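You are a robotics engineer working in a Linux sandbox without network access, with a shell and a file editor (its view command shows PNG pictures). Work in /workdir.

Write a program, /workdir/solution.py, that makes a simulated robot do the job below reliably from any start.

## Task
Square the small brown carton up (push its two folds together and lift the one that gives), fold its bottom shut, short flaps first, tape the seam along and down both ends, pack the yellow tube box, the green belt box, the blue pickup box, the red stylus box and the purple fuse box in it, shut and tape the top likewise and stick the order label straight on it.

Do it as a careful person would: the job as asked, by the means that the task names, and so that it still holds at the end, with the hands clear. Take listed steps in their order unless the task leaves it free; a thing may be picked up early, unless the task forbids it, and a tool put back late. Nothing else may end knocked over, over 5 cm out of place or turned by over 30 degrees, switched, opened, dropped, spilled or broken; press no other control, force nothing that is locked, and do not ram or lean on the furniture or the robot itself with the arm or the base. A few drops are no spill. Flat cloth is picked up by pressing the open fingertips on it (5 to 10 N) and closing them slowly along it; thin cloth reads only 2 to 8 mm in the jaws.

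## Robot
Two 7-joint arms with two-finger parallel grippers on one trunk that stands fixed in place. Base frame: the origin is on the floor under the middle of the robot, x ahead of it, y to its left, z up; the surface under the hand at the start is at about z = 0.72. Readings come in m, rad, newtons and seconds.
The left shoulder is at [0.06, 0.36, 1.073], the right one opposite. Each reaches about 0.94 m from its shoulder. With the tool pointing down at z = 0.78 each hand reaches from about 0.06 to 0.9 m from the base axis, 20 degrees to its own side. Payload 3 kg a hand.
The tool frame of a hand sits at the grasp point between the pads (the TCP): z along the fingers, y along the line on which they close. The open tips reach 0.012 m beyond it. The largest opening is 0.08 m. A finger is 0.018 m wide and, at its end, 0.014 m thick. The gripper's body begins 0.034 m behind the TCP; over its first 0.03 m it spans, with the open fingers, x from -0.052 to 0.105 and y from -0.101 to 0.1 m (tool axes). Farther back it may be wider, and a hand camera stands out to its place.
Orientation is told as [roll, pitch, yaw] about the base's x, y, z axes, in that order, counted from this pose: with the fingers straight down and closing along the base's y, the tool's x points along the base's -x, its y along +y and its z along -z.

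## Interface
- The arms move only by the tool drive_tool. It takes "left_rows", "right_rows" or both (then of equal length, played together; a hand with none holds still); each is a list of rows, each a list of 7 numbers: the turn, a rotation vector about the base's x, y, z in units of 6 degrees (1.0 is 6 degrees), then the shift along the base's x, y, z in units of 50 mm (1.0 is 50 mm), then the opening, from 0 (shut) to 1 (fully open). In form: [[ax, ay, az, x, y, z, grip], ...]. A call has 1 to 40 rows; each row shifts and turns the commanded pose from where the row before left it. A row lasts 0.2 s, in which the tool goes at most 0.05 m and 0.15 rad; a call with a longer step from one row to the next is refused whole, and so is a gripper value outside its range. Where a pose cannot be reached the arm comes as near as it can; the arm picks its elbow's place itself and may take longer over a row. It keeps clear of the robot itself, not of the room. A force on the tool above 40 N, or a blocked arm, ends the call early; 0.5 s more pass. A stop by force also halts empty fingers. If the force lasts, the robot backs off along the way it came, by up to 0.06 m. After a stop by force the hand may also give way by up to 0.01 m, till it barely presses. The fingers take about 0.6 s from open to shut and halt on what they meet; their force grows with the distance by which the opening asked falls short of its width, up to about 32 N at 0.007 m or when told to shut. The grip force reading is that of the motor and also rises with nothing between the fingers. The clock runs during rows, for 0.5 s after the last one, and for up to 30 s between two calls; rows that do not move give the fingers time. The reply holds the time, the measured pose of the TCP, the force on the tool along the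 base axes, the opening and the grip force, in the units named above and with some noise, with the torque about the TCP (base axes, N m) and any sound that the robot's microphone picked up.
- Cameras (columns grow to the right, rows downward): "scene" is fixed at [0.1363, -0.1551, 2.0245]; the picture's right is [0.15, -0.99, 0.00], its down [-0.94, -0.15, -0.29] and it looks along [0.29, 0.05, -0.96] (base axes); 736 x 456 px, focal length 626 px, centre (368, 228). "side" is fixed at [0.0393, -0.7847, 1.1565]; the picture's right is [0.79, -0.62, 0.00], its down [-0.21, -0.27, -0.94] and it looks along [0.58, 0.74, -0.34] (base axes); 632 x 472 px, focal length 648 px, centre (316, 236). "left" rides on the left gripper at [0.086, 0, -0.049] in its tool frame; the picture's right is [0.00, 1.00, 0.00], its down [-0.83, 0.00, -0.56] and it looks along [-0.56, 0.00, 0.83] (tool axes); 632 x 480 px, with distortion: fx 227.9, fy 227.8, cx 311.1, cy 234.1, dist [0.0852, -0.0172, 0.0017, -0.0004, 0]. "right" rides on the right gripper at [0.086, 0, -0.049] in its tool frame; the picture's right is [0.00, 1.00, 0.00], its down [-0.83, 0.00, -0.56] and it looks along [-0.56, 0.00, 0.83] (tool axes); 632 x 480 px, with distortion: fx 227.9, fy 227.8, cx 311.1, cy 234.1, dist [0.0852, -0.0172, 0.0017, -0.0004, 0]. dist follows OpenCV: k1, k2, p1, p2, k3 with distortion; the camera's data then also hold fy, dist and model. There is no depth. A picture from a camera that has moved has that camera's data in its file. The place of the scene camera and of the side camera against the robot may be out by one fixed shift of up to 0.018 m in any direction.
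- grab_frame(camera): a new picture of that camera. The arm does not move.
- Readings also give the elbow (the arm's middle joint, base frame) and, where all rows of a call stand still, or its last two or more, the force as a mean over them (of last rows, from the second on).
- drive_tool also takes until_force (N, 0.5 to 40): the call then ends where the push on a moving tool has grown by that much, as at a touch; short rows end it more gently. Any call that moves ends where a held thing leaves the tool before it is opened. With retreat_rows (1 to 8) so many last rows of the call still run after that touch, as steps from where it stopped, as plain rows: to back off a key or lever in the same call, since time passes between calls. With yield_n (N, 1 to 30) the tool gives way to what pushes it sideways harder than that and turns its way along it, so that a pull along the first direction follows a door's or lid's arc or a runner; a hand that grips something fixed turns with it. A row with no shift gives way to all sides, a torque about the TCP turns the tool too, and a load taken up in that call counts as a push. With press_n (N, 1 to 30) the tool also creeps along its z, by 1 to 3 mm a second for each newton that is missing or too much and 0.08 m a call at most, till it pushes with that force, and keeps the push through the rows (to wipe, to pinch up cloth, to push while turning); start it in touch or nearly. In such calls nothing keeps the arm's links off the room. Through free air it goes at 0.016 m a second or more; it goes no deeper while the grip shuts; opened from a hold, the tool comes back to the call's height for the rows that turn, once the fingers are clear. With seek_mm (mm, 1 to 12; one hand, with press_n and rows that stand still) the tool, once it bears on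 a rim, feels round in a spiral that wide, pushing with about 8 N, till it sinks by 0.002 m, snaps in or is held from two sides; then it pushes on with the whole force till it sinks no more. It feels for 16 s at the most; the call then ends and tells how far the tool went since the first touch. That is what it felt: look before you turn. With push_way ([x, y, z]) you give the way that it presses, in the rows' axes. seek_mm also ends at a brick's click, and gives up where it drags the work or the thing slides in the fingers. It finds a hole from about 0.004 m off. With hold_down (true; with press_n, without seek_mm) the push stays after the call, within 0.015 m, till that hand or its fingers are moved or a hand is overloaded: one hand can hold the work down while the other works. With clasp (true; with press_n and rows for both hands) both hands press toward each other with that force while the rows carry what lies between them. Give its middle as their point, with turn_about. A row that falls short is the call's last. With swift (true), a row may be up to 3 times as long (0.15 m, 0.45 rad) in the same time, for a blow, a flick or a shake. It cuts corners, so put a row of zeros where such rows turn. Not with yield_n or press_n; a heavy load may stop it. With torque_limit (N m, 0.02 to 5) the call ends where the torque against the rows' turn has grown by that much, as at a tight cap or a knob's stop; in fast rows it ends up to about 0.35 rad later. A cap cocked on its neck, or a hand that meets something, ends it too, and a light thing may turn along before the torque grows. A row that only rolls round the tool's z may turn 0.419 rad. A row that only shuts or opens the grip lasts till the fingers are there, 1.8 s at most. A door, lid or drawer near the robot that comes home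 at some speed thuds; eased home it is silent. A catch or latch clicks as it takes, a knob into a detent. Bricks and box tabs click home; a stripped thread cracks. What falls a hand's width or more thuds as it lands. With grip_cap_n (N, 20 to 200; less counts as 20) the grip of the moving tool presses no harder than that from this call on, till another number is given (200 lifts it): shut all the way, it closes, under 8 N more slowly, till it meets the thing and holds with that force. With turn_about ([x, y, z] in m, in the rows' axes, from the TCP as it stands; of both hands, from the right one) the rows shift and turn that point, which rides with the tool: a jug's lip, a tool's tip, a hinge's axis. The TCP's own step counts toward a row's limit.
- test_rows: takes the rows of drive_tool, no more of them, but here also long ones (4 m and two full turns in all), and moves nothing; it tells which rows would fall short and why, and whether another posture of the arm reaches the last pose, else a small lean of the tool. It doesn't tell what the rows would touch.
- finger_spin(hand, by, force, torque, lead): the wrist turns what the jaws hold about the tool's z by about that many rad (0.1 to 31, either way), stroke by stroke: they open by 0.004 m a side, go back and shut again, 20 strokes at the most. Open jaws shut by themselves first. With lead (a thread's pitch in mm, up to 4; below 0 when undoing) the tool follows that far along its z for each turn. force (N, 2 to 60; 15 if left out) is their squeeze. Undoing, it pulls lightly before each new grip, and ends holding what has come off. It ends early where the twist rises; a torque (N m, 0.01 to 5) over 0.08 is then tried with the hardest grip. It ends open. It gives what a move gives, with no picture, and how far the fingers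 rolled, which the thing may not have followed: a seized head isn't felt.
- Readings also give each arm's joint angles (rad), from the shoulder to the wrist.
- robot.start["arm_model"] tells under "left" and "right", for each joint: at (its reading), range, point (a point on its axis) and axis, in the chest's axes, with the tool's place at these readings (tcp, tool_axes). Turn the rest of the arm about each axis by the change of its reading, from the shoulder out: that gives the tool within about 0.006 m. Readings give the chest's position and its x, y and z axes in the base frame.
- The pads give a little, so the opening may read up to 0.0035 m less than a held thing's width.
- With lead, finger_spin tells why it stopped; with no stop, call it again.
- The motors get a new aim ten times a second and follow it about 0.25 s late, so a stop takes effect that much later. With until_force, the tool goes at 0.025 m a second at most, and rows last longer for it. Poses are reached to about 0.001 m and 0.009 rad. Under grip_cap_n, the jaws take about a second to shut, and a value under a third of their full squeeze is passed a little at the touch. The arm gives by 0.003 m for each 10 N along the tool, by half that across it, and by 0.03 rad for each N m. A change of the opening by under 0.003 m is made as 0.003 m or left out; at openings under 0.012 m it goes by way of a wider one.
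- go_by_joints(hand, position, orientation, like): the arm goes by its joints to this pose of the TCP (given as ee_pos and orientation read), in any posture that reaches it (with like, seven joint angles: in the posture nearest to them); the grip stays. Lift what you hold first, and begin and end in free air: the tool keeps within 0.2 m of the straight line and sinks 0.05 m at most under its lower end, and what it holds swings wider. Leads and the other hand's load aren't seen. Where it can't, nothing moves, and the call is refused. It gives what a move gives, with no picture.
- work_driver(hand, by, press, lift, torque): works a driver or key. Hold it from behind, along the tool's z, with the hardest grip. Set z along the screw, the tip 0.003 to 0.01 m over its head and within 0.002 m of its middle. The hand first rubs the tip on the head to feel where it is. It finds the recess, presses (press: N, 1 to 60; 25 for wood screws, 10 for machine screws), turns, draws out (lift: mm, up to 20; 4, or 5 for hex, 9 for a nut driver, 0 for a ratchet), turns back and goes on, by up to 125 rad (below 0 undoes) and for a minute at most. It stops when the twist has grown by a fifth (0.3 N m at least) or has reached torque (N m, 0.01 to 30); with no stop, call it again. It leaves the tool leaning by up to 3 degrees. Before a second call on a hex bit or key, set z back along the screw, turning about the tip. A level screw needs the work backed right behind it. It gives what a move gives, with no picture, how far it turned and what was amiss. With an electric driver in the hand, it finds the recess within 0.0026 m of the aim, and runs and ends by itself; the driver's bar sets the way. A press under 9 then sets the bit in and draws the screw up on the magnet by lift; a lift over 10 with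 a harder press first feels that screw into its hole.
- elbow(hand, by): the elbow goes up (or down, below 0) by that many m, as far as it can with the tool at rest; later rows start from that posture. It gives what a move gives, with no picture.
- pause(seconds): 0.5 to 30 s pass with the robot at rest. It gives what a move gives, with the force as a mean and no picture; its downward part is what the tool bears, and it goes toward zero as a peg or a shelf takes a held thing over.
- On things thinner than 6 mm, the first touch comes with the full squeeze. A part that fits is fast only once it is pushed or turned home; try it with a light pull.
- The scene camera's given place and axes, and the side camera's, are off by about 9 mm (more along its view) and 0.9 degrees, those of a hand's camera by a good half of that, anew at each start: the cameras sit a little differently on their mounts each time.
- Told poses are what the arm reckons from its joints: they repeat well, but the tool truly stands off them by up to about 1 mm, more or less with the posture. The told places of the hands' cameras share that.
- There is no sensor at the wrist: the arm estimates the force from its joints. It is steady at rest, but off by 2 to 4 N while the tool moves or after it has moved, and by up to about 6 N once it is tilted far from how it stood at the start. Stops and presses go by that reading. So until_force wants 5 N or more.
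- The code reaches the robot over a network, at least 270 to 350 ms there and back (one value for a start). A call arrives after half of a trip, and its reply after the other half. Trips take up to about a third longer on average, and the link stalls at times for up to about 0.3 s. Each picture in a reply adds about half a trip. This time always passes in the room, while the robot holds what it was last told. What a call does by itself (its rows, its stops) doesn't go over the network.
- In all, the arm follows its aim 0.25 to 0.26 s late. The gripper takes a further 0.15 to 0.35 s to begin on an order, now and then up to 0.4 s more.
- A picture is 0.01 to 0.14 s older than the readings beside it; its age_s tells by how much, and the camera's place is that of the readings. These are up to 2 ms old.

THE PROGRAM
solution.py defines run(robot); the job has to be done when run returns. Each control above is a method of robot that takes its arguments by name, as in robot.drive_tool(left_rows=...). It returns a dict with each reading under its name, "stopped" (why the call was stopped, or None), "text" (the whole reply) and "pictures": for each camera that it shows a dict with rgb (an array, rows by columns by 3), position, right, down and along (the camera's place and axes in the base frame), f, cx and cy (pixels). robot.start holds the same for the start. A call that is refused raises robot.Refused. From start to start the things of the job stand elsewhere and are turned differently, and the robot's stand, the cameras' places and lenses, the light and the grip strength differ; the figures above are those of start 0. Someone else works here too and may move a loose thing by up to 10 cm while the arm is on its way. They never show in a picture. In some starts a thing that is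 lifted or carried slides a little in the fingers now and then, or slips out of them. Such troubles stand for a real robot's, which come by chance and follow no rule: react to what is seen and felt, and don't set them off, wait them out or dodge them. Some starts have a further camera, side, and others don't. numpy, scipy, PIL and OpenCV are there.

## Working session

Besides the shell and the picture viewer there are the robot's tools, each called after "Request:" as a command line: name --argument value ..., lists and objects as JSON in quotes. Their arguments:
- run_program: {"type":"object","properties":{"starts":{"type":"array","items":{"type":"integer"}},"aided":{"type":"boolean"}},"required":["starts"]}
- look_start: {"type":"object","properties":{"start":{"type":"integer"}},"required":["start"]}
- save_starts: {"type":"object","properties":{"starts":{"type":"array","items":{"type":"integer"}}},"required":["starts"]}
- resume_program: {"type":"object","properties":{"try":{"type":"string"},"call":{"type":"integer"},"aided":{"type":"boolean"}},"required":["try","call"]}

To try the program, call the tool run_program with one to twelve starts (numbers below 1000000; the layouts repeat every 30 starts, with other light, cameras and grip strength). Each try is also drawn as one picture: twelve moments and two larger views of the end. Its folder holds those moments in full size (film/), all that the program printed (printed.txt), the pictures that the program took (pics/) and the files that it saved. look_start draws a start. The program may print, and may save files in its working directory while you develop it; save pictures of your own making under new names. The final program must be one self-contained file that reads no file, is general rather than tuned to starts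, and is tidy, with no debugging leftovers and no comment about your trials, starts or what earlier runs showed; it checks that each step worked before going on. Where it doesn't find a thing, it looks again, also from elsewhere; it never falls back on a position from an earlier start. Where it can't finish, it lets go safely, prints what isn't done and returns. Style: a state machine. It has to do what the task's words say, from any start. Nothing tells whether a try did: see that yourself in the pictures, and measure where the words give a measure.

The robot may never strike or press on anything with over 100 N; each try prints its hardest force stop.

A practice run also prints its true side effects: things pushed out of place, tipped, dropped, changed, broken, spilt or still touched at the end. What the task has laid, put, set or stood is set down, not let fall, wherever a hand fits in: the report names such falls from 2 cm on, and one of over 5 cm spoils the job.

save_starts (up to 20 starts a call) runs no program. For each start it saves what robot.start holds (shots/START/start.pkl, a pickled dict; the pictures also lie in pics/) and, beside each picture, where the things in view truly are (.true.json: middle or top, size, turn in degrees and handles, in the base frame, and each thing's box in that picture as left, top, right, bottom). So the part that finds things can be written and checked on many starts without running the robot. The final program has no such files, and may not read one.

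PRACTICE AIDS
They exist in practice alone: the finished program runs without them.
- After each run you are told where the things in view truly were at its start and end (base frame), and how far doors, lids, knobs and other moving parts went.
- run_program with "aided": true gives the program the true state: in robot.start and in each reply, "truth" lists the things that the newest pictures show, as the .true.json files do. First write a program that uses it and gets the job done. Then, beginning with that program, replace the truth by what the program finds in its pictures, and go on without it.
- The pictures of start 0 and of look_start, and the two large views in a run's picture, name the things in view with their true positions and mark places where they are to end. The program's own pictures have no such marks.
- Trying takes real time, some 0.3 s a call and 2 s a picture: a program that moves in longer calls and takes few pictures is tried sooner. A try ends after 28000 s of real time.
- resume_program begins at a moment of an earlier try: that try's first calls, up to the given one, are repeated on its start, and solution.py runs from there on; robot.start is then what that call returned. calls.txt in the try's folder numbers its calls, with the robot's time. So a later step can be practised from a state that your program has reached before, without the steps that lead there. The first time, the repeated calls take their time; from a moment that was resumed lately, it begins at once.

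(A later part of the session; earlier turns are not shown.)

```bash
cd /workdir; cmp solution.py dev/prog.py && echo same; wc -l solution.py; ls runs | tail -15
```

```text
same
2271 solution.py
116_start6009
117_start6009
118_start6003
119_start6012
119_start6013
119_start6014
119_start6015
119_start6016
119_start6017
119_start6018
119_start6019
119_start6020
119_start6021
119_start6022
119_start6023
```

```bash
cd /workdir; for s in 6014 6019 6020 6021 6023; do echo "== $s"; ls runs/119_start$s | tr '\n' ' '; echo; cat runs/119_start$s/printed.txt | head -40; done; head -5 runs/119_start6014/calls.txt
```

```text
== 6014
calls.txt film film.png pics printed.txt solution.py 
In 'tape': stopped in row 20 (right hand): the force on the tool passed its limit at 40 N (the readings are from after the stop); the commanded pose is now the measured one
The carton is packed, taped and labelled.
== 6019
calls.txt film film.png pics printed.txt solution.py 
The carton is packed, taped and labelled.
== 6020
calls.txt film film.png pics printed.txt solution.py 
In 'pack': the purple fuse box is not between the fingers
In 'pack': stopped in row 11 (left hand): the force on the tool passed its limit at 40 N (the readings are from after the stop); the commanded pose is now the measured one
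The carton is packed, taped and labelled.
== 6021
calls.txt film film.png pics printed.txt solution.py 
In 'pack': stopped in row 5 (left hand): the force on the tool passed its limit at 40 N (the readings are from after the stop); the commanded pose is now the measured one
The carton is packed, taped and labelled.
== 6023
calls.txt film film.png pics printed.txt solution.py 
In 'pack': a pose was out of reach
The carton is packed, taped and labelled.
1 2.3 s drive_tool
2 2.6 s grab_frame
3 3.1 s grab_frame
4 7.7 s drive_tool
5 9.1 s go_by_joints
```

```bash
cd /workdir; cat src/10_arms.py
```

```text
# ---------------------------------------------------------------------------------------- arms

OPEN, SHUT = 0.08, 0.0
FAST, SLOW, GENTLE = 0.24, 0.1, 0.02    # tool speeds in m/s
LIGHT_GRIP, TAPING_GRIP, FULL_GRIP = 20, 30, 200    # limits of the squeeze in newtons
FINGER_TIP = 0.012                      # beyond the grasp point
FINGER_EDGE = 0.009                     # half a finger's width
ROW_TIME, ROW_TURN, ROWS_PER_CALL = 0.2, 0.145, 40
PLAIN_POSTURE = [0.0, 0.0, 0.0, 2.2, 0.0, 0.9, 0.0]
ELBOW_AHEAD = [1.2, 0.6, 0.2, 2.1, -1.6, 1.3, 0.8]      # for the left hand pointing forward


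class Trouble(Exception):
    """A step did not go as it should."""


class OutOfReach(Trouble):
    """An arm could not follow its path."""


@dataclass
class Pose:
    """An aim for one hand, the speed to it, and the time to stay there."""
    p: np.ndarray
    R: np.ndarray
    opening: float = None
    speed: float = FAST
    wait: float = 0.0

    def __add__(self, shift):
        return replace(self, p=self.p + shift)

    def __sub__(self, shift):
        return replace(self, p=self.p - shift)

    def but(self, **changes):
        return replace(self, **changes)

    def back(self, distance):
        """The pose drawn back along the fingers."""
        return self - self.R[:, 2] * distance

    def at_height(self, z):
        return self + Z * (z - self.p[2])


def tip(point, R, opening=None, x=0.0, y=0.0, **how):
    """The pose that puts the spot (x, y) of the fingertips' plane on a point."""
    return Pose(point - R @ vec(x, y, FINGER_TIP), R, opening, **how)


def downward(camera_side, lean=0):
    """Axes of a hand that points down and leans toward the side on which its camera is."""
    s, c = sincos(lean)
    return frame(-Z * c - camera_side * s, camera_side)


def heading(hand, R):
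    """The turn of a hand about the vertical, counted the way its wrist can go."""
    middle = -60 if hand == "left" else 60
    return middle + wrap(bearing(-R[:, 0]) - middle)


class Arms:
    """Drives the hands through lists of poses and keeps the latest readings."""

    def __init__(self, robot):
        self.robot = robot
        self.reading = dict(robot.start)
        self.aim = {}
        self.heard = ""         # the sounds during the last move
        for hand in HANDS:
            self.aim[hand] = self.pose(hand).but(opening=self.width(hand))

    def pose(self, hand):
        R = Rotation.from_euler("xyz", self.reading[hand + "_orientation"]).as_matrix()
        return Pose(vec(*self.reading[hand + "_ee_pos"]), R @ downward(-X))

    def width(self, hand):
        return self.reading[hand + "_gripper_width"]

    def force(self, hand):
        return vec(*self.reading[hand + "_wrist_force"])

    def holds(self, hand):
        """Whether a hand that was told to shut has something between its fingers."""
        return self.aim[hand].opening == SHUT and self.width(hand) > 0.0015

    def settle(self, *hands):
        """Count the next rows from the measured pose; only for hands that touch nothing."""
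        for hand in hands:
            self.aim[hand] = self.pose(hand).but(opening=self.aim[hand].opening)

    def move(self, left=None, right=None, **options):
        """Play the paths side by side; None in a path keeps that hand where it is.

        Returns True if a touch asked for by until_force ended the move.
        """
        paths = {hand: path for hand, path in zip(HANDS, (left, right)) if path}
        rows, goal = self._rows(paths)
        self.heard = ""
        for first in range(0, len(rows[next(iter(paths))]), ROWS_PER_CALL):
            last = first + ROWS_PER_CALL
            part = {hand + "_rows": rows[hand][first:last] for hand in paths}
            reply = self._call(self.robot.drive_tool, **part, **options)
            missed = "out of reach" in reply["text"] and any(
                np.linalg.norm(self.aim[hand].p + np.sum(rows[hand][:last], axis=0)[3:6] * 0.05
                               - self.pose(hand).p) > 0.008 for hand in paths)
            if reply["stopped"] or missed:
                for hand in paths:
                    squeezing = self.reading[hand + "_grasp_force"] > 5
                    self.aim[hand].opening = SHUT if squeezing else self.width(hand)
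                self.settle(*paths)
                if "until_force" in options and "as was asked" in str(reply["stopped"]):
                    return True
                raise Trouble(reply["stopped"]) if reply["stopped"] else OutOfReach(
                    "a pose was out of reach")
        self.aim.update(goal)
        return False

    def travel(self, left=None, right=None, elbow_swing=0.35):
        """Take empty hands through free air, and leave their arms in a plain posture."""
        poses = {hand: pose for hand, pose in zip(HANDS, (left, right)) if pose}
        with suppress(OutOfReach):
            self.move(**{hand: [pose] for hand, pose in poses.items()})
        for hand, pose in poses.items():
            joints = self.reading[hand + "_joint angles"]
            wound = abs(joints[2]) > elbow_swing or abs(joints[4]) > 1.5 or joints[5] < 0.1
            if wound or np.linalg.norm(self.pose(hand).p - pose.p) > 0.01:
                try:
                    self.unwind(hand, pose)
                except OutOfReach:      # too cramped here: do it in the open space at the side
                    aside = vec(0.5, 0.4 if hand == "left" else -0.4, 1.1)
                    with suppress(OutOfReach):
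                        self.move(**{hand: [Pose(aside, self.aim[hand].R)]})
                    self.unwind(hand, Pose(aside, downward(-X)))
                    self.move(**{hand: [pose]})
        self.settle(*poses)

    def hold_down(self, force):
        """Let the left hand press down on what it touches, till it is moved again."""
        self.move([self.aim["left"].but(wait=0.8)], press_n=force, push_way=[0, 0, -1],
                  hold_down=True)

    def reaches(self, hand, path):
        """Whether the hand can follow a path from where it is."""
        rows = self._rows({hand: path})[0][hand][:ROWS_PER_CALL]
        try:
            return "every row is in reach" in self.robot.test_rows(**{hand + "_rows": rows})["text"]
        except self.robot.Refused:
            return False

    def unwind(self, hand, pose, like=PLAIN_POSTURE):
        """Go through free air to a pose, with the joints as near as can be to given angles."""
        angles = Rotation.from_matrix(pose.R @ downward(-X).T).as_euler("xyz")
        reply = self._call(self.robot.go_by_joints, hand=hand, position=pose.p.tolist(),
                           orientation=angles.tolist(), like=like)
        self.settle(hand)
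        if reply["stopped"]:
            raise Trouble(reply["stopped"])

    def lift_elbow(self, hand, height):
        """Swing an elbow up to a height, as far as it goes, while the hand stays where it is."""
        by = height - self.reading[hand + "_elbow"][2]
        if by > 0.03:
            with suppress(OutOfReach):
                self._call(self.robot.elbow, hand=hand, by=by)

    def _call(self, control, **arguments):
        try:
            reply = control(**arguments)
        except self.robot.Refused as refusal:
            raise OutOfReach(f"a move was refused: {refusal}") from refusal
        self.reading.update(reply)
        self.heard += "".join(line for line in reply["text"].splitlines()
                              if line.startswith("heard"))
        return reply

    def _rows(self, paths):
        """The rows for some paths, and the aims at which they end."""
        now = {hand: self.aim[hand] for hand in paths}
        rows = {hand: [] for hand in paths}
        for goals in itertools.zip_longest(*paths.values()):
            legs = {hand: Leg(hand, now[hand], goal or now[hand].but(wait=0))
                    for hand, goal in zip(paths, goals)}
            count = max(leg.count for leg in legs.values())
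            still = round(max(leg.goal.wait for leg in legs.values()) / ROW_TIME)
            for hand, leg in legs.items():
                rows[hand] += leg.rows(count, still)
                now[hand] = leg.goal.but(speed=FAST, wait=0)
        return rows, now


class Leg:
    """The straight way of one hand from a pose to the next."""

    def __init__(self, hand, start, goal):
        self.start = start
        self.goal = goal if goal.opening is not None else goal.but(opening=start.opening)
        self.shift = goal.p - start.p
        self.swing = np.zeros(3)
        if max(start.R[2, 2], goal.R[2, 2]) < -0.7:
            swing = heading(hand, goal.R) - heading(hand, start.R)
            if abs(swing) > 120:        # the shortest turn may be one that the wrist cannot make
                self.swing = Z * math.radians(swing)
        self.rest = rotvec(turn(-self.swing) @ goal.R @ start.R.T)
        angle = np.linalg.norm(self.swing + self.rest)
        self.count = max(1, math.ceil(np.linalg.norm(self.shift) / (goal.speed * ROW_TIME) - 1e-6),
                         math.ceil(angle / ROW_TURN))

    def rows(self, count, still):
        grip = float(np.clip(self.goal.opening / OPEN, 0, 1))
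        turned = [turn(self.swing * f) @ turn(self.rest * f) for f in np.linspace(0, 1, count + 1)]
        shift = (self.shift / count / 0.05).tolist()
        rows = [(np.degrees(rotvec(b @ a.T)) / 6).round(9).tolist() + shift + [grip]
                for a, b in zip(turned, turned[1:])]
        return rows + [[0.0] * 6 + [grip]] * still
```

```bash
cd /workdir; cat src/60_job.py | head -520
```

```text
# ----------------------------------------------------------------------------------------- job

SQUARE_UP, FOLD_BOTTOM, TAPE_BOTTOM, PACK, FOLD_TOP, TAPE_TOP, STOW_GUN, STICK_LABEL = STEPS = (
    "square the carton up", "fold its bottom shut", "tape its bottom", "pack the boxes",
    "fold its top shut", "tape its top", "put the tape gun back", "stick the label on")
TRIES = {"assess": 60, "pack": 18, "clear": 6, "square": 6, "fold_short": 7, "fold_long": 7,
         "pin": 8, "inspect_flaps": 12, "tape": 9, "inspect_tape": 9, "stow_gun": 5}
OTHER_TRIES = 4


class Job:
    """The state machine: each state is a method that returns the name of the next one."""

    def __init__(self, robot):
        self.arms = Arms(robot)
        self.eyes = Eyes(self.arms)
        self.board = self.carton = None
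        self.boxes = dict.fromkeys(ITEMS)   # those still to be packed, as last seen
        self.done = set()
        self.strips = Counter()     # of tape, by the carton's posture
        self.inspected = set()      # the postures in which taping is over
        self.gun_home = None        # where the tape gun first lay
        self.gun_slide = None       # how far it has slid in the right hand, while that holds it
        self.box_origin = None      # where the left hand took the box that it holds
        self.visits = Counter()

    def run(self, state):
        """Go from state to state; after any trouble, let go and look at the carton anew."""
        while state != "finished":
            self.visits[state] += 1
            if self.visits[state] > TRIES.get(state, OTHER_TRIES):
                print(f"Giving up: '{state}' did not succeed.")
                break
            try:
                state = getattr(self, state)()
            except (Trouble, ValueError) as trouble:    # the latter from a fit that breaks down
                print(f"In '{state}': {trouble}")
                self.withdraw()
                state = "assess" if self.carton else "survey"
        missing = [step for step in STEPS if step not in self.done]
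        if missing:
            self.withdraw()
            print("Not done: " + "; ".join(missing) + ".")
        else:
            print("The carton is packed, taped and labelled.")

    # Looking

    def survey(self):
        """Find the board, calibrate the hand cameras on it, and find the carton and the boxes."""
        arms, eyes = self.arms, self.eyes
        elsewhere = vec(0.04, 0, 0.03) * (self.visits["survey"] - 1)
        arms.travel(*(Pose(vec(0.44, y, 1.06) + elsewhere, downward(-X), OPEN)
                      for y in (0.14, -0.32)))
        views = eyes.look(*HANDS)
        board = eyes.find_board(views)
        if board is None:
            raise Trouble("the board is not in sight")
        middle = Carton("lying", *board.point(-0.02, 0.04, 0)[:2], 0, 88)
        arms.travel(lookout(middle, 1), lookout(middle, -1))
        views += eyes.look(*HANDS)
        arms.travel(Pose(board.point(-0.06, 0.25, 0.24), downward(-X), OPEN),
                    Pose(board.point(-0.09, -0.19, 0.25), downward(-X), OPEN))
        views += eyes.look(*HANDS)
        views, self.board, self.carton = eyes.calibrate(views, board)
        for name in ITEMS:
            self.boxes[name] = eyes.find_box(views, name, self.board)
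        return self.next_step()

    def assess(self):
        """Look at the carton from both sides and choose what to do with it."""
        sealed = TAPE_TOP in self.done
        for distance, up in ((0.15, 0.0), (0.22, 0.06), (0.14, 0.14)):
            self.arms.travel(*(lookout(self.carton, side, distance) + Z * up for side in (1, -1)))
            carton = self.eyes.find_carton(self.eyes.look(*HANDS), self.carton, self.board, sealed)
            if carton:
                self.carton = carton
                return self.next_step()
        raise Trouble("the carton is not in sight")

    def see_carton(self, views, flaps_known=False):
        """Measure the carton again in the middle of a step."""
        carton = self.eyes.find_carton(views, self.carton, self.board, flaps_known)
        if carton is None or carton.posture != self.carton.posture:
            raise Trouble("the carton does not stand as it should")
        self.carton = carton

    def next_step(self):
        """The state that the carton, as last seen, calls for."""
        carton = self.carton
        short, long = carton.flaps[:2], carton.flaps[2:]
        if carton.posture == "lying":
            if self.crowded():
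                return "clear"
            if abs(carton.skew) > SQUARE:
                return "square"
            self.done.add(SQUARE_UP)
            return "stand"
        if carton.posture == "on end":
            return "set_upright"
        upright = carton.posture == "upright"
        if min(long) > FOLDED:
            self.done.add(FOLD_TOP if upright else FOLD_BOTTOM)
            if carton.posture not in self.inspected:
                return "inspect_tape"
            if STOW_GUN not in self.done and self.visits["stow_gun"] < (5 if upright else 2):
                return "stow_gun"
            return "label" if upright else "tip_over"
        if upright and self.boxes:
            return "pack" if max(long) < -60 else "clear" if self.crowded() else "spread"
        if min(long) > 27:
            return "pin"
        return "fold_short" if min(short) < 50 else "fold_long"

    def withdraw(self):
        """Set down what the hands hold, let go and take both hands up."""
        raising = (functools.partial(self.raise_hand, hand) for hand in HANDS)
        for attempt in (self.return_gun, self.return_box, self.lower_loads, *raising):
            try:
                attempt()
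            except Trouble as trouble:
                print(f"While withdrawing: {trouble}")
        self.gun_slide = self.box_origin = None
        self.arms.settle(*HANDS)

    def lower_loads(self):
        """Lower each hand that still holds something till its load rests."""
        for hand in filter(self.arms.holds, HANDS):
            low = self.arms.aim[hand].at_height(BOARD_TOP + 0.02)
            self.arms.move(**{hand: [low.but(speed=GENTLE)]}, until_force=6)

    def raise_hand(self, hand):
        pose = self.arms.aim[hand].but(opening=min(OPEN, self.arms.width(hand) + 0.01))
        clear = pose + Z * 0.05 if pose.R[2, 2] < -0.85 else pose.back(0.05)
        rising = [clear.but(speed=SLOW), clear.at_height(1.06)] if pose.p[2] < 1.0 else []
        self.arms.move(**{hand: [pose.but(wait=0.2)] + rising}, grip_cap_n=FULL_GRIP)

    # Erecting

    def workplace(self, posture):
        """The carton at the place on the board where both arms get at it best."""
        x, y = self.board.p[:2]
        if posture == "upright":        # a low carton has to be farther from the leaflet
            ahead = np.interp(x, [0.46, 0.51], [-0.062, -0.055])
            best = np.interp(x, [0.46, 0.51, 0.66], [-0.01, 0.03, -0.04])
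        else:
            ahead = np.interp(x, [0.46, 0.51, 0.61], [-0.015, -0.022, -0.055])
            best = np.interp(x, [0.51, 0.66], [0.03, -0.04])
        left = np.clip(best - y, 0.02, 0.08)
        x, y, _ = self.board.point(ahead, left, 0)
        return Carton(posture, x, y, np.interp(x, [0.405, 0.44, 0.555, 0.605], [124, 121, 99, 89]))

    def square(self):
        """Open the flat carton into a tube."""
        arms, carton = self.arms, self.carton
        left, right = opening_paths(carton)
        arms.move(left[:3], right[:3])
        if carton.skew > 82:    # the arms give the more, the farther they reach
            arms.move(left[3:4], right[3:4])
            squeeze = (arms.force("left") - arms.force("right")) @ carton.left / 2
            left, right = opening_paths(carton, 25 / np.clip(squeeze, 14, 31))
        arms.move(left[3:], right[3:])
        left, right = bending_paths(carton, arms.aim["left"])
        try:
            arms.move(left[:5], right[:5])
        except Trouble:     # the jolt of the fold dropping off the left fingers can stop the arms
            arms.move(left[:5], right[:5])
        if arms.force("right")[2] < 4:
            raise Trouble("the carton has slid away under the hand")
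        arms.move(left[5:], right[5:])
        shift = carton.left * WIDTH * (0.245 - sincos(carton.skew)[0] / 2)
        self.carton = replace(carton, x=carton.x + shift[0], y=carton.y + shift[1], skew=5.0)
        return "assess"

    def pinch(self, path, hand="left"):
        """Follow a path with one hand and shut it on a flap."""
        self.arms.move(**{hand: path + [path[-1].but(opening=SHUT, wait=0.4)]})
        if not 0.0015 < self.arms.width(hand) < 0.006:
            raise Trouble("the flap is not between the fingers")

    def stand(self):
        """Take the lying carton by its upper bottom flap and stand it on its head."""
        carton, goal = self.carton, self.workplace("inverted")
        goal.yaw += 4       # folding the short flaps turns it back
        start, R = carton.middle, carton.R
        s, c = sincos(carton.skew)
        room = math.hypot(carton.x - 0.41, carton.y + 0.36)     # between wrist and right arm
        along = np.clip(0.245 - room, 0, 0.065) - WIDTH / 2 * s
        grasp = Pose(start + R @ vec(WIDTH / 2 * c + CARD / 2, along, HEIGHT / 2 + 0.048),
                     frame(-R[:, 2], R[:, 1]), 0.048)
        over = Pose(grasp.p + vec(-0.07, 0, 0.1), rot(R[:, 1], 45) @ grasp.R, 0.048)
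        self.arms.move([Pose(over.p + vec(0.05, 0.1, 0.06), downward(-X), 0.048)],
                       [lookout(goal, -1, 0.3)])
        self.arms.unwind("left", over + Z * 0.03, ELBOW_AHEAD)
        self.pinch([grasp.back(0.05), grasp.but(speed=0.08)])

        def held(pitch, share, z, **how):
            Q = rot(Z, (goal.yaw - carton.yaw) * share) @ rot(R[:, 1], pitch)
            place = start + (goal.middle - start) * min(1, pitch / 90)
            return carried(grasp, start, vec(place[0], place[1], z), Q, **how)

        low = goal.middle[2]
        down = held(90, 1, low, speed=GENTLE)
        self.arms.move([held(0, 0, start[2] + 0.04, speed=SLOW), held(20, 0.05, 0.88),
                        held(45, 0.15, 0.89), held(70, 0.3, 0.88), held(90, 0.45, 0.868),
                        held(90, 1, 0.865), held(90, 1, low + 0.012, speed=SLOW), down,
                        down.but(opening=0.032, wait=0.2), (down + Z * 0.07).but(speed=0.15)])
        self.carton = replace(goal, skew=carton.skew)
        return "assess"

    def tip_over(self):
        """Tilt the taped carton away, pinch the flap that rises, and lay the carton on its end."""
        arms, carton, tilt = self.arms, self.carton, 27
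        left, near = carton.left, carton.near
        foot = vec(carton.x, carton.y, BOARD_TOP)
        edge, Q = foot - near * 0.099, rot(left, tilt)

        def pressing(angle, press, **how):
            point = edge + rot(left, angle) @ (near * 0.028 - left * 0.01 + Z * (0.157 - press))
            return tip(point, downward(-near), 0.048, x=-FINGER_EDGE, **how)

        grasp = Pose(edge + Q @ near * 0.196 + left * LONG_HINGE - near * 0.028 - Z * 0.011,
                     frame(-near, Z), 0.032)
        over = Pose(grasp.p + near * 0.06 + Z * 0.15, rot(left, 45) @ grasp.R, 0.032)
        arms.move([Pose(over.p + Z * 0.07 + left * 0.05, downward(azimuth(carton.yaw - 45))), over,
                   grasp.back(0.08) + Z * 0.03, grasp.back(0.08)],
                  [None, pressing(0, -0.12) - left * 0.1, pressing(0, -0.06)])
        arms.move(right=[pressing(0, -0.012, speed=0.08, wait=0.2)])
        arms.settle("right")
        arms.move(right=[pressing(0, 0.004, speed=GENTLE, wait=0.2)])
        arms.move(right=[pressing(angle, 0.004, speed=0.06)
                         for angle in (3, 6, 10, 15, 20, 24, tilt)])
        self.pinch([grasp.back(0.04).but(speed=0.15), grasp.but(speed=0.06)])
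        goal = self.workplace("on end")
        start = edge + Q @ (foot + Z * 0.0785 - edge)
        end = goal.middle

        def held(angle, place, **how):
            share = (angle - tilt) / (90 - tilt)
            R = rot(Z, wrap(goal.yaw - carton.yaw) * share) @ rot(left, angle - tilt)
            return carried(grasp, start, place, R, **how)

        down = held(90, end, speed=GENTLE)
        arms.move([None, None, held(tilt, start + Z * 0.02), held(60, end + Z * 0.055),
                   held(90, end + Z * 0.03), held(90, end + Z * 0.012), down,
                   down.but(opening=0.032, wait=0.2), down.back(0.06).but(speed=0.15)],
                  [pressing(tilt, 0) + Z * 0.05 - left * 0.02, lookout(carton, -1, 0.3)])
        x, y, _ = end - goal.near * 0.0335
        self.carton = replace(goal, x=x, y=y, skew=-carton.skew)
        return "set_upright"

    def set_upright(self):
        """Pinch a top flap of the carton that lies on its end and stand it on its bottom."""
        carton, goal = self.carton, self.workplace("upright")
        left, near = carton.left, carton.near
        start, end = carton.middle + near * 0.0335, goal.middle + Z * 0.0335
        grasp = Pose(start + near * 0.063 + left * LONG_HINGE + Z * 0.019,
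                     rot(left, 10) @ frame(-near, Z), 0.048)

        def held(angle, place, **how):
            R = rot(Z, wrap(goal.yaw - carton.yaw) * angle / 90) @ rot(left, angle)
            return carried(grasp, start, place, R, **how)

        self.pinch([carried(grasp.back(0.065), start, start + Z * 0.06, rot(left, 20),
                            opening=0.048), grasp.back(0.055), grasp.but(speed=0.08)])
        down = held(90, end, speed=GENTLE)
        self.arms.move([held(0, start + Z * 0.04), held(45, (start + end) / 2 + Z * 0.063),
                        held(90, end + Z * 0.055), held(90, end + Z * 0.012), down,
                        down.but(opening=0.024, wait=0.2), down.back(0.1).but(speed=0.15)])
        self.carton = replace(goal, skew=carton.skew)
        return "assess"

    # Flaps

    def fold_short(self):
        """Bend the short flaps in so far that they stay about level."""
        carton = self.carton
        peak, hold = (106, 3.0) if carton.posture == "upright" else (120, 1.0)
        side = 1 if carton.y > -0.1 or carton.x < 0.54 else -1
        worker, other = HANDS[::side]
        self.arms.move(**{other: [lookout(carton, -side, 0.28)]})
        for end, angle in ((-1, carton.flaps[1]), (1, carton.flaps[0])):
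            if angle < 50:
                self.arms.move(**{worker: short_flap_path(carton, side, end, peak, hold)})
        self.carton = replace(carton, flaps=(62, 62) + carton.flaps[2:])
        return "assess"

    def fold_long(self):
        """Fold the long flaps over the short ones, one hand always holding down what is shut."""
        arms, carton = self.arms, self.carton
        left, upright = carton.left, carton.posture == "upright"
        if upright:
            rising = sweeping_path(carton, -1, 58, lambda angle: np.interp(
                angle, [-70, -20, 30], [0.05, 0, -0.048]))
            shutting = [long_flap_push(carton, -1, angle, -0.048, 0.052) for angle in (72, 86)]
            shutting.append(long_flap_push(carton, -1, 90, -0.048, 0.052, -0.004, GENTLE))
            pinning = [seam_pin(carton, -25, 0.06) + left * 0.02, seam_pin(carton, -25, 0.04),
                       seam_pin(carton, -25, 0.004, speed=SLOW)]
            pinning += [seam_pin(carton, angle, speed=SLOW) for angle in (0, 20, 40, 60, 75, 87)]
            pinning.append(seam_pin(carton, 90, -0.007, speed=GENTLE))
        else:
            rising = dragging_path(carton, -1, 60)
            shutting = [long_flap_drag(carton, -1, angle) for angle in (75, 88)]
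            pinning = dragging_path(carton, 1, 90) + [long_flap_drag(carton, 1, 90, 0.0065, GENTLE)]
        hold = tip(carton.point(0.029, 0, 0.001 - SHORT_DROP), downward(left, 12), OPEN,
                   x=FINGER_EDGE, speed=0.08)
        arms.move([(hold + Z * 0.1).but(speed=FAST), (hold + Z * 0.04).but(speed=0.15), hold],
                  rising)
        arms.move([(hold + Z * 0.04 + left * 0.005).but(speed=FAST),
                   (hold + Z * 0.1 + left * 0.05).but(speed=FAST)], [None, None] + shutting)
        if upright:     # the left flap lies too far out for the pin to get behind it
            arms.move(sweeping_path(carton, 1, 60, lambda angle: -0.03)
                      + [long_flap_push(carton, 1, 30, -0.03, gap=0.02, speed=FAST)])
            arms.travel(Pose(carton.point(0.14, 0.04, 0.14), downward(azimuth(carton.yaw + 45), 5)),
                        elbow_swing=math.pi)
        arms.move(pinning)
        lifted = (shutting[-1] + Z * 0.03 - left * 0.01).but(speed=SLOW)
        arms.move(right=[lifted, (lifted + Z * 0.09 - left * 0.12).but(speed=FAST)])
        self.carton = replace(carton, flaps=ALL_SHUT)
        return "inspect_flaps"

    def pin(self):
        """Hold the long flaps down again, a finger on each, after they were let go."""
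        carton, held_by_tape = self.carton, min(self.carton.flaps[2:]) > FOLDED
        self.arms.move(right=[lookout(carton, -1, 0.3)])
        shutting = [straddling(carton, angle, speed=0.03) for angle in (30, 44, 55, 65, 75, 85)]
        self.arms.move([straddling(carton, 30, 0.07), straddling(carton, 30, 0.012, speed=SLOW),
                        *shutting, straddling(carton, 90, -0.007, speed=GENTLE)])
        self.carton = replace(carton, flaps=ALL_SHUT)
        return "tape" if held_by_tape else "inspect_flaps"

    def inspect_flaps(self):
        """See from two places that the left hand holds both long flaps shut."""
        views = []
        for distance in (0.2, 0.3):
            self.arms.move(right=[lookout(self.carton, -1, distance)])
            self.arms.settle("right")
            views += self.eyes.look("right")
        self.see_carton(views)
        if min(self.carton.flaps[2:]) < FOLDED:
            raise Trouble("the long flaps are not shut")
        self.done.add(FOLD_TOP if self.carton.posture == "upright" else FOLD_BOTTOM)
        return "tape"

    def spread(self):
        """Bend the long top flaps outward, to make room for the hand that packs."""
        carton = self.carton
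        self.arms.move(spreading_path(carton, 1), spreading_path(carton, -1))
        self.carton = replace(carton, flaps=carton.flaps[:2] + (-85, -85))
        return "assess"

    def raise_flaps(self):
        """Sweep the spread flaps up again, to get at a box that has come to lie under one."""
        carton, (s, c) = self.carton, sincos(self.carton.flaps[0])
        for side in (1, -1):
            worker, holder = HANDS[::side]
            hold = Pose(carton.point(-0.03 * side, SHORT_HINGE - 0.055 * s, 0.055 * c - SHORT_DROP),
                        downward(azimuth(carton.yaw - carton.skew) * -side), 0.04)
            self.pinch([hold + Z * 0.1, hold.but(speed=0.08)], holder)
            path = sweeping_path(carton, side, 28, lambda angle: -0.03 if side > 0 else 0.04)
            self.arms.move(**{worker: path + [path[-1].but(wait=3.0), path[-1].back(0.15)]})
            self.arms.move(**{holder: [hold.but(wait=0.2), hold + Z * 0.06,
                                       lookout(carton, -side)]})
        self.carton = replace(carton, flaps=carton.flaps[:2] + (0, 0))
        return "assess"

    # Tape

    def search_gun(self):
        """Look for the gun, from one place after another."""
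        for x, y, z in ((-0.03, -0.3, 0.22), (-0.1, -0.22, 0.27), (0.02, -0.22, 0.27),
                        (-0.1, -0.4, 0.27)):
            self.arms.travel(right=Pose(self.board.point(x, y, z), downward(-X), OPEN))
            gun = self.eyes.find_gun(self.eyes.look("right"), self.board)
            if gun:
                self.gun_home = self.gun_home or gun
                return gun
        raise Trouble("the tape gun is not in sight")

    def drag_gun(self, gun):
        """Slide the gun back to its place with the fingertips on its hub."""
        start, end = (tip(place.point(*HUB), place.R @ downward(-X), 0.04)
                      for place in (gun, self.gun_home))
        self.arms.move(right=[self.arms.aim["right"] + Z * 0.03, start + Z * 0.07, start + Z * 0.01,
                              (start - Z * 0.004).but(speed=GENTLE),
                              (end - Z * 0.004).but(speed=0.04), end + Z * 0.1])

    def take_gun(self):
        """Grip the handle with a finger against the roll, which braces the gun in the hand."""
        arms = self.arms
        self.done.discard(STOW_GUN)
        for _ in range(3):
            gun = self.search_gun()
            behind = gun_grasp(gun) + gun.R[:, 0] * 0.008
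            arms.move(right=[behind + Z * 0.1, behind + Z * 0.057])
            if not arms.move(right=[behind.but(speed=GENTLE)], until_force=8):
                break
            self.drag_gun(gun)
        else:
            raise Trouble("there is no room for the fingers at the gun's handle")
        grasp = gun_grasp(gun) - gun.R[:, 0] * 0.001
        arms.move(right=[grasp.but(speed=GENTLE), grasp.but(opening=SHUT, wait=0.4)])
        if abs(arms.width("right") - 0.022) > 0.004:
            raise Trouble("the gun's handle is not between the fingers")
        self.gun_slide = np.zeros(3)
        lifting = gun_lifting(gun)
        arms.move(right=lifting + [lifting[-1].at_height(1.0) + X * 0.02, self.gun_beside()])

    def gun_beside(self):
        pose = gun_pose(self.carton, 0, 0, 0.05, 90, FAST) - self.carton.left * 0.22
        return pose.at_height(max(1.0, pose.p[2]))

    def return_gun(self):
        """Lay the gun back in its place, if the right hand has it."""
        arms = self.arms
        if self.gun_slide is None or not arms.holds("right"):
            return
        home = replace(self.gun_home, p=self.gun_home.point(self.gun_slide[0], 0, 0.001))
        now, beside = arms.aim["right"], self.gun_beside()
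        steep, *lowering = gun_lifting(home)[::-1]
        down = gun_grasp(home)
        path = [steep.at_height(1.0).but(speed=FAST) + X * 0.02]
        if (now.p - beside.p) @ self.carton.left > 0.05:
            path = [now.at_height(beside.p[2] + 0.03).but(speed=SLOW), beside] + path
        laying = [steep + Z * 0.012, steep.but(speed=GENTLE), *lowering,
                  down.but(opening=SHUT, speed=GENTLE, wait=0.2), down, down + Z * 0.2]
        with suppress(OutOfReach):
            arms.move(right=path)
        if not arms.reaches("right", laying):
            arms.unwind("right", path[-1])
        arms.move(right=laying)
        self.gun_slide = None
        arms.travel(right=Pose(home.p + vec(-0.04, 0.04, 0.28), downward(-X)))

    def stow_gun(self):
        """Make sure that the gun lies in its place."""
        gun, home = self.search_gun(), self.gun_home
        off = np.linalg.norm(gun.p - home.p)
        if off < 0.02 and np.linalg.norm(rotvec(gun.R @ home.R.T)) < 0.2:
            self.done.add(STOW_GUN)
        else:
            self.take_gun()
            self.return_gun()
        return self.next_step()

    def tape(self):
        """Run the gun up the far end, along the seam and down the near end, and cut the tape.

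        On the near end the roller's push pries the jaws apart, so the grip sets how hard it can
        be: hard enough to lay tape, but not to shove the carton. A weak grip gets better leverage
        from a flatter handle, and a strong one is eased.
        """
        arms, carton = self.arms, self.carton

        def at(*place, **how):
            return gun_pose(carton, self.gun_slide, *place, **how)

        for leeway in (0.003, 0.003, 0.01, 0.01):
            self.take_gun()
            arms.lift_elbow("right", 1.25)      # keeps the wrist off the leaflet
            arms.move(right=[at(-0.135, 0.04, 97, speed=FAST, wait=0.2)])
            slide = self.eyes.find_gun_slide()
            if slide is not None and slide[0] < leeway and abs(slide[2]) < 2 * leeway:
                self.gun_slide = slide
                arms.hold_down(15)
                arms.move(right=[at(-0.127, -0.03, 97, speed=0.12),
                                 at(-0.12, -0.064, 97, speed=SLOW),
                                 at(0.008 - END_WALL, -0.064, 97, speed=0.03),
                                 at(0.026 - END_WALL, -0.006, 97, speed=0.06),
                                 at(-0.105, 0.018, 97)])
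                if "rip" in arms.heard:
                    break
            self.return_gun()
        else:
            raise Trouble("the tape does not catch")
        arms.move(right=[at(-0.088, 0.018, 88)])
        unloaded = arms.force("right")[2]
        for _ in range(3):      # go deeper till the roller bears on the flaps
            arms.move(right=[at(-0.085, 0.0085, 87, speed=GENTLE)])
            if arms.force("right")[2] > unloaded + 3:
                break
            self.gun_slide = self.gun_slide - X * 0.0012
        arms.move(right=[at(-0.05, 0.0085, 86)])
        pin = arms.aim["left"].but(opening=OPEN)
        arms.move([pin + Z * 0.05])
        arms.settle("left")
        arms.move([pin + Z * 0.07 + carton.left * 0.14, side_pin(carton, 0.05) + carton.left * 0.04,
                   None, side_pin(carton, 0.01, speed=SLOW),
                   side_pin(carton, -0.005, speed=GENTLE)],
                  [None, None, at(0.04, 0.0085, 85, speed=SLOW)])
        arms.hold_down(24)
        arms.move(right=[at(0.097, 0.008, 82), at(0.112, 0.009, 72),
                         at(0.124, 0.006, 52, speed=SLOW),
                         at(0.122, -0.003, 30, speed=SLOW, wait=0.2)])
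        grip = arms.reading["right_grasp_force"]
        speed = np.interp(grip, [24, TAPING_GRIP], [0.14, 0.07])
        for slope in (*range(round(np.interp(grip, [22, TAPING_GRIP], [18, 30])), 29, 3), 30):
            stroke = [at(0.122, -0.003, slope), at(END_WALL - 0.006, -0.004, slope, speed=0.03),
                      at(END_WALL - 0.012 - slope * 0.0004, -0.052, slope, speed=speed, wait=0.2)]
            if slope == 30 or arms.reaches("right", stroke):
                break
        arms.move(right=stroke + [at(0.112, -0.048, 40), at(0.122, -0.05, 55)],
                  grip_cap_n=TAPING_GRIP)
        self.strips[carton.posture] += 1
        arms.move(right=[at(0.16, -0.035, 55, speed=0.15), at(0.16, 0.1, 80, speed=0.15)],
                  grip_cap_n=FULL_GRIP)
        arms.move([side_pin(carton, 0.06) + carton.left * 0.03], [None, self.gun_beside()])
        arms.travel(lookout(carton, 1, 0.2))
        self.return_gun()
        return "inspect_tape"

    def inspect_tape(self):
        """Look at the seam and at both ends."""
        carton = self.carton
        poses = []
        for side in (1, -1):
            way = unit(carton.left * 0.6 - carton.near) * side
            poses.append(Pose(carton.point(0, 0, 0.14) + way * 0.15, downward(way), OPEN))
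        self.arms.travel(*poses)
        views = self.eyes.look(*HANDS)
```

```bash
cd /workdir; sed -n 520,900p src/60_job.py
```

```text
        views = self.eyes.look(*HANDS)
        self.see_carton(views)
        self.arms.travel(lookout(carton, 1), lookout(carton, -1))
        if min(self.carton.flaps[2:]) > FOLDED:
            if self.eyes.taped(views, replace(self.carton, flaps=ALL_SHUT)):
                self.done.add(TAPE_TOP if carton.posture == "upright" else TAPE_BOTTOM)
            elif self.strips[carton.posture] < 3:
                print("The tape is not complete; laying another strip.")
                return "pin"
            self.inspected.add(carton.posture)
        return self.next_step()

    # Boxes

    def obstacles(self, but, carton=None):
        others = [box for name, box in self.boxes.items() if box and name != but]
        return furniture(self.board) + (carton or self.carton).panels() + others

    def in_the_way(self, box):
        """Whether a box lies where the carton or the hands around it have to go."""
        if self.carton.posture == "lying" and self.carton.skew > SQUARE:
            if min(clearance(pose, [box]) for pose in opening_paths(self.carton)[0]) < 0.001:
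                return True
        edge = max(0.235, self.workplace("upright").y - self.board.p[1] + 0.15)
        return ((box.corners() - self.board.p) @ self.board.R[:, 1]).min() < edge

    def crowded(self):
        """Whether a box that is still to be packed is in the way, or may be."""
        return any(box is None or self.in_the_way(box) for box in self.boxes.values())

    def search_box(self, name):
        """Look over the board till a box is found, and note where others have got to."""
        self.visits["search"] += 1
        z = 0.26 + 0.02 * (self.visits["search"] * 2 % 3)       # not from the same place as before
        for x, y in ((-0.06, 0.26), (0.05, 0.38), (-0.16, 0.38), (0.0, 0.1), (-0.12, -0.05)):
            views = []
            for aside in (0.0, 0.08):
                self.arms.travel(Pose(self.board.point(x, y + aside, z), downward(-X), OPEN))
                views += self.eyes.look("left")
            for other, known in self.boxes.items():
                seen = self.eyes.find_box(views, other, self.board)
                if seen and (known is None or np.linalg.norm(seen.p - known.p) > 0.025):
                    self.boxes[other] = seen
            if self.boxes[name]:
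                return self.boxes[name]
        raise Trouble(f"the {name} is not in sight")

    def hover(self, name, grips):
        """Go above a box with the best of some grips that the arm can take, and look at it again.

        Returns that grip, or None if there is none.
        """
        views = []
        for _ in range(3):
            box = self.boxes[name] or self.search_box(name)
            for grip in ranked(grips(box), box, self.obstacles(name))[:12]:
                pose = grip.pose(box)
                above = pose.back(0.09)
                path = [above.at_height(max(above.p[2], 0.95)), above]
                if self.arms.reaches("left", path + [pose]):
                    break
            else:
                return None
            self.arms.move(path)
            self.arms.settle("left")
            views = views[-1:] + self.eyes.look("left")
            seen = self.eyes.find_box(views, name, self.board, box)
            self.boxes[name] = seen
            if (seen and np.abs(seen.corners() - box.corners()).max() < 0.012
                    and clearance(grip.pose(seen), self.obstacles(name)) > 0):
                return grip
            self.arms.move(path[:1])
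        raise Trouble(f"the {name} is not where it was seen")

    def pick(self, name, grip):
        """Take the box under the left hand and lift it."""
        arms, box = self.arms, self.boxes[name]
        pose = grip.pose(box)
        arms.move([pose.back(0.03)])
        self.boxes[name] = None
        if arms.move([pose.but(speed=GENTLE)], until_force=8):
            raise Trouble(f"the fingers met something at the {name}")
        arms.move([pose.but(opening=SHUT, wait=0.4)], grip_cap_n=LIGHT_GRIP)
        if abs(arms.width("left") - grip.width(box)) > 0.006:
            raise Trouble(f"the {name} is not between the fingers")
        self.box_origin = Pose(pose.p, pose.R)
        arms.move([(self.box_origin + Z * 0.03).but(speed=SLOW), self.box_origin.at_height(0.93)])

    def put(self, pose):
        """Set the box in the left hand down, and rise from it."""
        arms = self.arms
        arms.move([(pose + Z * 0.02).but(speed=0.15)])
        arms.move([pose.but(speed=GENTLE)], until_force=7)
        self.box_origin = None
        free = arms.aim["left"].but(opening=arms.width("left") + 0.01)
        arms.move([free.but(wait=0.2), free.back(0.03).but(speed=SLOW),
                   free.back(0.03).at_height(0.96)], grip_cap_n=FULL_GRIP)

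    def return_box(self):
        """Set the box in the left hand down where it was taken, if there is one."""
        if self.box_origin and self.arms.holds("left"):
            self.arms.move([self.arms.aim["left"].at_height(0.94), self.box_origin.at_height(0.94)])
            self.put(self.box_origin)

    def parking(self, name, box, grip):
        """Free places beside the work for a held box, as it would lie there, the best first."""
        later = replace(self.workplace("upright"), flaps=(0, 0, -80, -80))
        obstacles = self.obstacles(name) + later.panels()
        level, item = replace(grip, roll=0.0, yaw=0.0), ITEMS[name]
        places = []
        for x, y, yaw in itertools.product(np.linspace(-0.11, 0.115, 6), (0.3, 0.34, 0.46, 0.52),
                                           (0, -90, 180)):
            floor = self.board.point(x, y, 0 if y < BOARD_SIZE[1] / 2 else TABLE_TOP - BOARD_TOP)
            spot = resting(floor, rot(Z, yaw - 90 * grip.quarter_turns + 180) @ turn(grip.lean),
                           box.size)
            gap = min(block.distance(spot.p) for block in obstacles[2:]) - max(box.size) / 2
            if gap < 0.012 or self.in_the_way(spot):
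                continue
            cost = effort(level.pose(spot), obstacles)
            later_grips = packing_grips(spot, item) if item.lies_flat(box) else [level]
            if cost is not None and ranked(later_grips, spot, obstacles):
                places.append((cost + np.linalg.norm(spot.p - box.p) - min(gap, 0.035) * 40, spot))
        return [(spot, level.pose(spot)) for _, spot in sorted(places, key=FIRST)]

    def draw_box(self, name):
        """Draw a box that the hand cannot take nearer, with the fingertips on its top."""
        arms, box = self.arms, self.boxes[name]
        self.boxes[name] = None
        way = azimuth(bearing(LEFT_SHOULDER - box.p))
        if arms.aim["left"].p[2] < 0.94:
            arms.move([arms.aim["left"].at_height(0.95)])
        for touch in drawing_touches(box, way, self.obstacles(name))[:20]:
            path = [touch + Z * 0.12 + way * 0.06, touch + Z * 0.015]
            if arms.reaches("left", path + [touch - Z * 0.006]):
                break
        else:
            raise Trouble(f"there is no way to take the {name}")
        arms.move(path)
        arms.move([(touch - Z * 0.006).but(speed=0.01)], until_force=6)
        pressed = arms.aim["left"].but(opening=SHUT, speed=GENTLE) - Z * 0.002
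        arms.move([pressed, pressed + way * 0.035, pressed + way * 0.035 + Z * 0.01,
                   path[0] + way * 0.05])

    def shift_box(self, name, grip):
        """Move the box under the hand to a place where it is out of the way and easy to take."""
        box = self.boxes[name]
        places = self.parking(name, box, grip) if grip else []
        for spot, pose in places:
            taking = grip.pose(box)
            path = [taking, taking.at_height(0.93), pose.at_height(0.93), pose]
            if self.arms.reaches("left", path):
                break
        else:
            return self.draw_box(name)
        self.pick(name, grip)
        pose = (pose + Z * 0.001).but(opening=None)
        self.arms.move([pose.at_height(0.93)])
        self.put(pose)
        self.boxes[name] = None if any(grip.lean) else spot

    def clear(self):
        """Move the boxes out of the space that the work needs."""
        self.arms.move(right=[lookout(self.carton, -1, 0.3).but(R=downward(-X))])
        for name, box in list(self.boxes.items()):
            if self.in_the_way(box or self.search_box(name)):
                self.shift_box(name, self.hover(name, moving_grips))
        return "assess"

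    def pack(self):
        """Put the next box in its place in the carton."""
        arms = self.arms
        name = next(iter(self.boxes))
        item = ITEMS[name]
        if np.linalg.norm(arms.aim["right"].p - lookout(self.carton, -1, 0.25).p) > 0.03:
            arms.move(right=[lookout(self.carton, -1, 0.25)])
        if self.boxes[name] is None and self.lies_inside(name):     # it slipped into the carton
            return self.count_packed(name)
        grip = self.hover(name, lambda box: (
            packing_grips if item.lies_flat(box) else turning_grips)(box, item))
        if grip is None or any(grip.lean):
            grip = grip or self.hover(name, moving_grips)
            box = self.boxes[name]
            if grip is None and min(part.distance(box.p) for part in self.carton.panels()) < 0.08:
                return "raise_flaps"
            self.shift_box(name, grip)
            return "pack"

        def place(carton):
            reach = packing_reach(item)
            z = BOARD_TOP + 2 * CARD + item.base + item.size[2] + 0.001 - grip.depth + FINGER_TIP
            pose = Pose(carton.point(item.left, reach), downward(carton.near * -np.sign(reach)))
            return pose.at_height(max(z, carton.rim - 0.031))

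        self.pick(name, grip)
        arms.move([place(self.carton).at_height(0.94)])
        arms.settle("left")
        self.see_carton(self.eyes.look(*HANDS), flaps_known=True)
        self.put(place(self.carton))
        arms.settle("left")
        if not (self.eyes.shows_inside(self.eyes.look("left"), self.carton, name)
                or self.lies_inside(name)):
            raise Trouble(f"the {name} is not in the carton")
        return self.count_packed(name)

    def lies_inside(self, name):
        """Look into the carton for a box, from the near end and from the side."""
        for way in (self.carton.near, self.carton.left):
            self.arms.travel(Pose(self.carton.point(0, 0, 0.16) - way * 0.05, downward(way), OPEN))
            if self.eyes.shows_inside(self.eyes.look("left"), self.carton, name):
                return True
        return False

    def count_packed(self, name):
        del self.boxes[name]
        if self.boxes:
            return "pack"
        self.done.add(PACK)
        return "assess"

    # Label

    def label(self):
        """Lay the label beside the seam with the right hand, and pin its free end with the left."""
        arms, carton = self.arms, self.carton
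        left, near = carton.left, carton.near
        for x, z, camera_side in ((-0.02, 0.24, -Y), (0.03, 0.2, -X)):
            arms.travel(right=Pose(self.board.point(x, -0.208, z), downward(camera_side), OPEN))
            label = self.eyes.find_label(self.eyes.look("right"), self.board)
            if label:
                break
        else:
            return "press_label"        # it has left the feeder, so it may lie on the carton
        middle, way = carton.point(0.036, 0, 0.002), azimuth(min(carton.yaw - 45, 72))
        pin = tip(middle - near * 0.028, downward(way, 35), SHUT, x=FINGER_EDGE)
        arms.travel(pin + way * 0.12 + Z * 0.12, elbow_swing=1.0)
        grasp = tip(label.point(-0.033, 0, 0.001), label.R @ rot(Y, 50) @ frame(X, -Y), 0.032)
        shut = grasp.but(opening=SHUT, speed=0.01)
        arms.move(right=[grasp.back(0.06) + Z * 0.05, grasp.back(0.03).but(speed=SLOW),
                         grasp.but(speed=0.05, wait=0.2)])
        peeling = ((0, 0), (0.005, 0.01), (0.0055, 0.013), (0.006, 0.016), (0.007, 0.019),
                   (0.008, 0.026))      # with a rest at each place, as glue lets go slowly
        arms.move(right=[(shut + vec(x, 0, z)).but(wait=0.4) for x, z in peeling])
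        s, c = sincos(50)
        R = frame(-near * c - Z * s, -left)

        def laying(angle, up=0.0, **how):
            sine, cosine = sincos(angle)
            return tip(middle - near * 0.045 + 0.06 * (near * cosine + Z * sine)
                       + 0.019 * (near * c + Z * s) + Z * up, R, **how)

        arms.move([None, None, None, pin + way * 0.07 + Z * 0.07],
                  [(shut + vec(0.01, 0, 0.035)).but(speed=0.06),
                   (shut + vec(-0.05, 0, 0.12)).but(speed=0.15),
                   laying(55, 0.05), laying(55, 0.008)])
        laid = laying(2, speed=0.06, wait=0.2)
        arms.move([None] * 5 + [(pin + way * 0.005 + Z * 0.012).but(speed=SLOW, wait=0.2),
                                (pin - Z * 0.004).but(speed=GENTLE, wait=0.2)],
                  [laying(angle, speed=0.06) for angle in (55, 40, 25, 12)] + [laid])
        free = laid.but(opening=0.01, speed=0.02, wait=0.4)
        arms.move(right=[free] + [free + near * d + Z * 0.002 for d in (0.006, 0.012, 0.025)]
                  + [(free + near * 0.04 + Z * 0.02).but(speed=0.06, wait=0),
                     (free + near * 0.04 + Z * 0.15 - left * 0.2).but(speed=FAST, wait=0)])
        arms.move([(pin + Z * 0.025).but(speed=SLOW), pin + Z * 0.08])
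        arms.travel(lookout(carton, 1))
        with suppress(OutOfReach):      # on a straight way the right wrist would reach its stops
            arms.unwind("right", lookout(carton, -1))
        return "press_label"

    def see_label(self):
        """The label where it lies on the carton."""
        for distance, up in ((0.15, 0.0), (0.13, 0.05), (0.2, 0.0)):
            self.arms.travel(*(lookout(self.carton, side, distance) + Z * up for side in (1, -1)))
            views = self.eyes.look(*HANDS)
            self.see_carton(views, flaps_known=True)
            label = self.eyes.find_laid_label(views, self.carton)
            if label:
                return label
        raise Trouble("the label is not on the carton")

    def press_label(self):
        """Press the label on at three spots along its middle."""
        label, path = self.see_label(), []
        for along in (-0.03, 0.0, 0.03):
            press = tip(label.point(along, 0, -0.001), downward(self.carton.left), SHUT)
            path += [press + Z * 0.02, (press + Z * 0.008).but(speed=SLOW),
                     (press - Z * 0.003).but(speed=0.012, wait=0.4),
                     (press + Z * 0.02).but(speed=SLOW)]
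        self.arms.move(right=[lookout(self.carton, -1, 0.25)])
        self.arms.move([path[0] + Z * 0.04, *path, path[-1] + Z * 0.08])
        return "inspect_label"

    def inspect_label(self):
        """See that the label lies on the carton, in line with its edges."""
        if abs(wrap(bearing(self.see_label().R[:, 0]) - self.carton.yaw, 90)) < 8:
            self.done.add(STICK_LABEL)
        return "finished"


def run(robot):
    Job(robot).run("survey")
```

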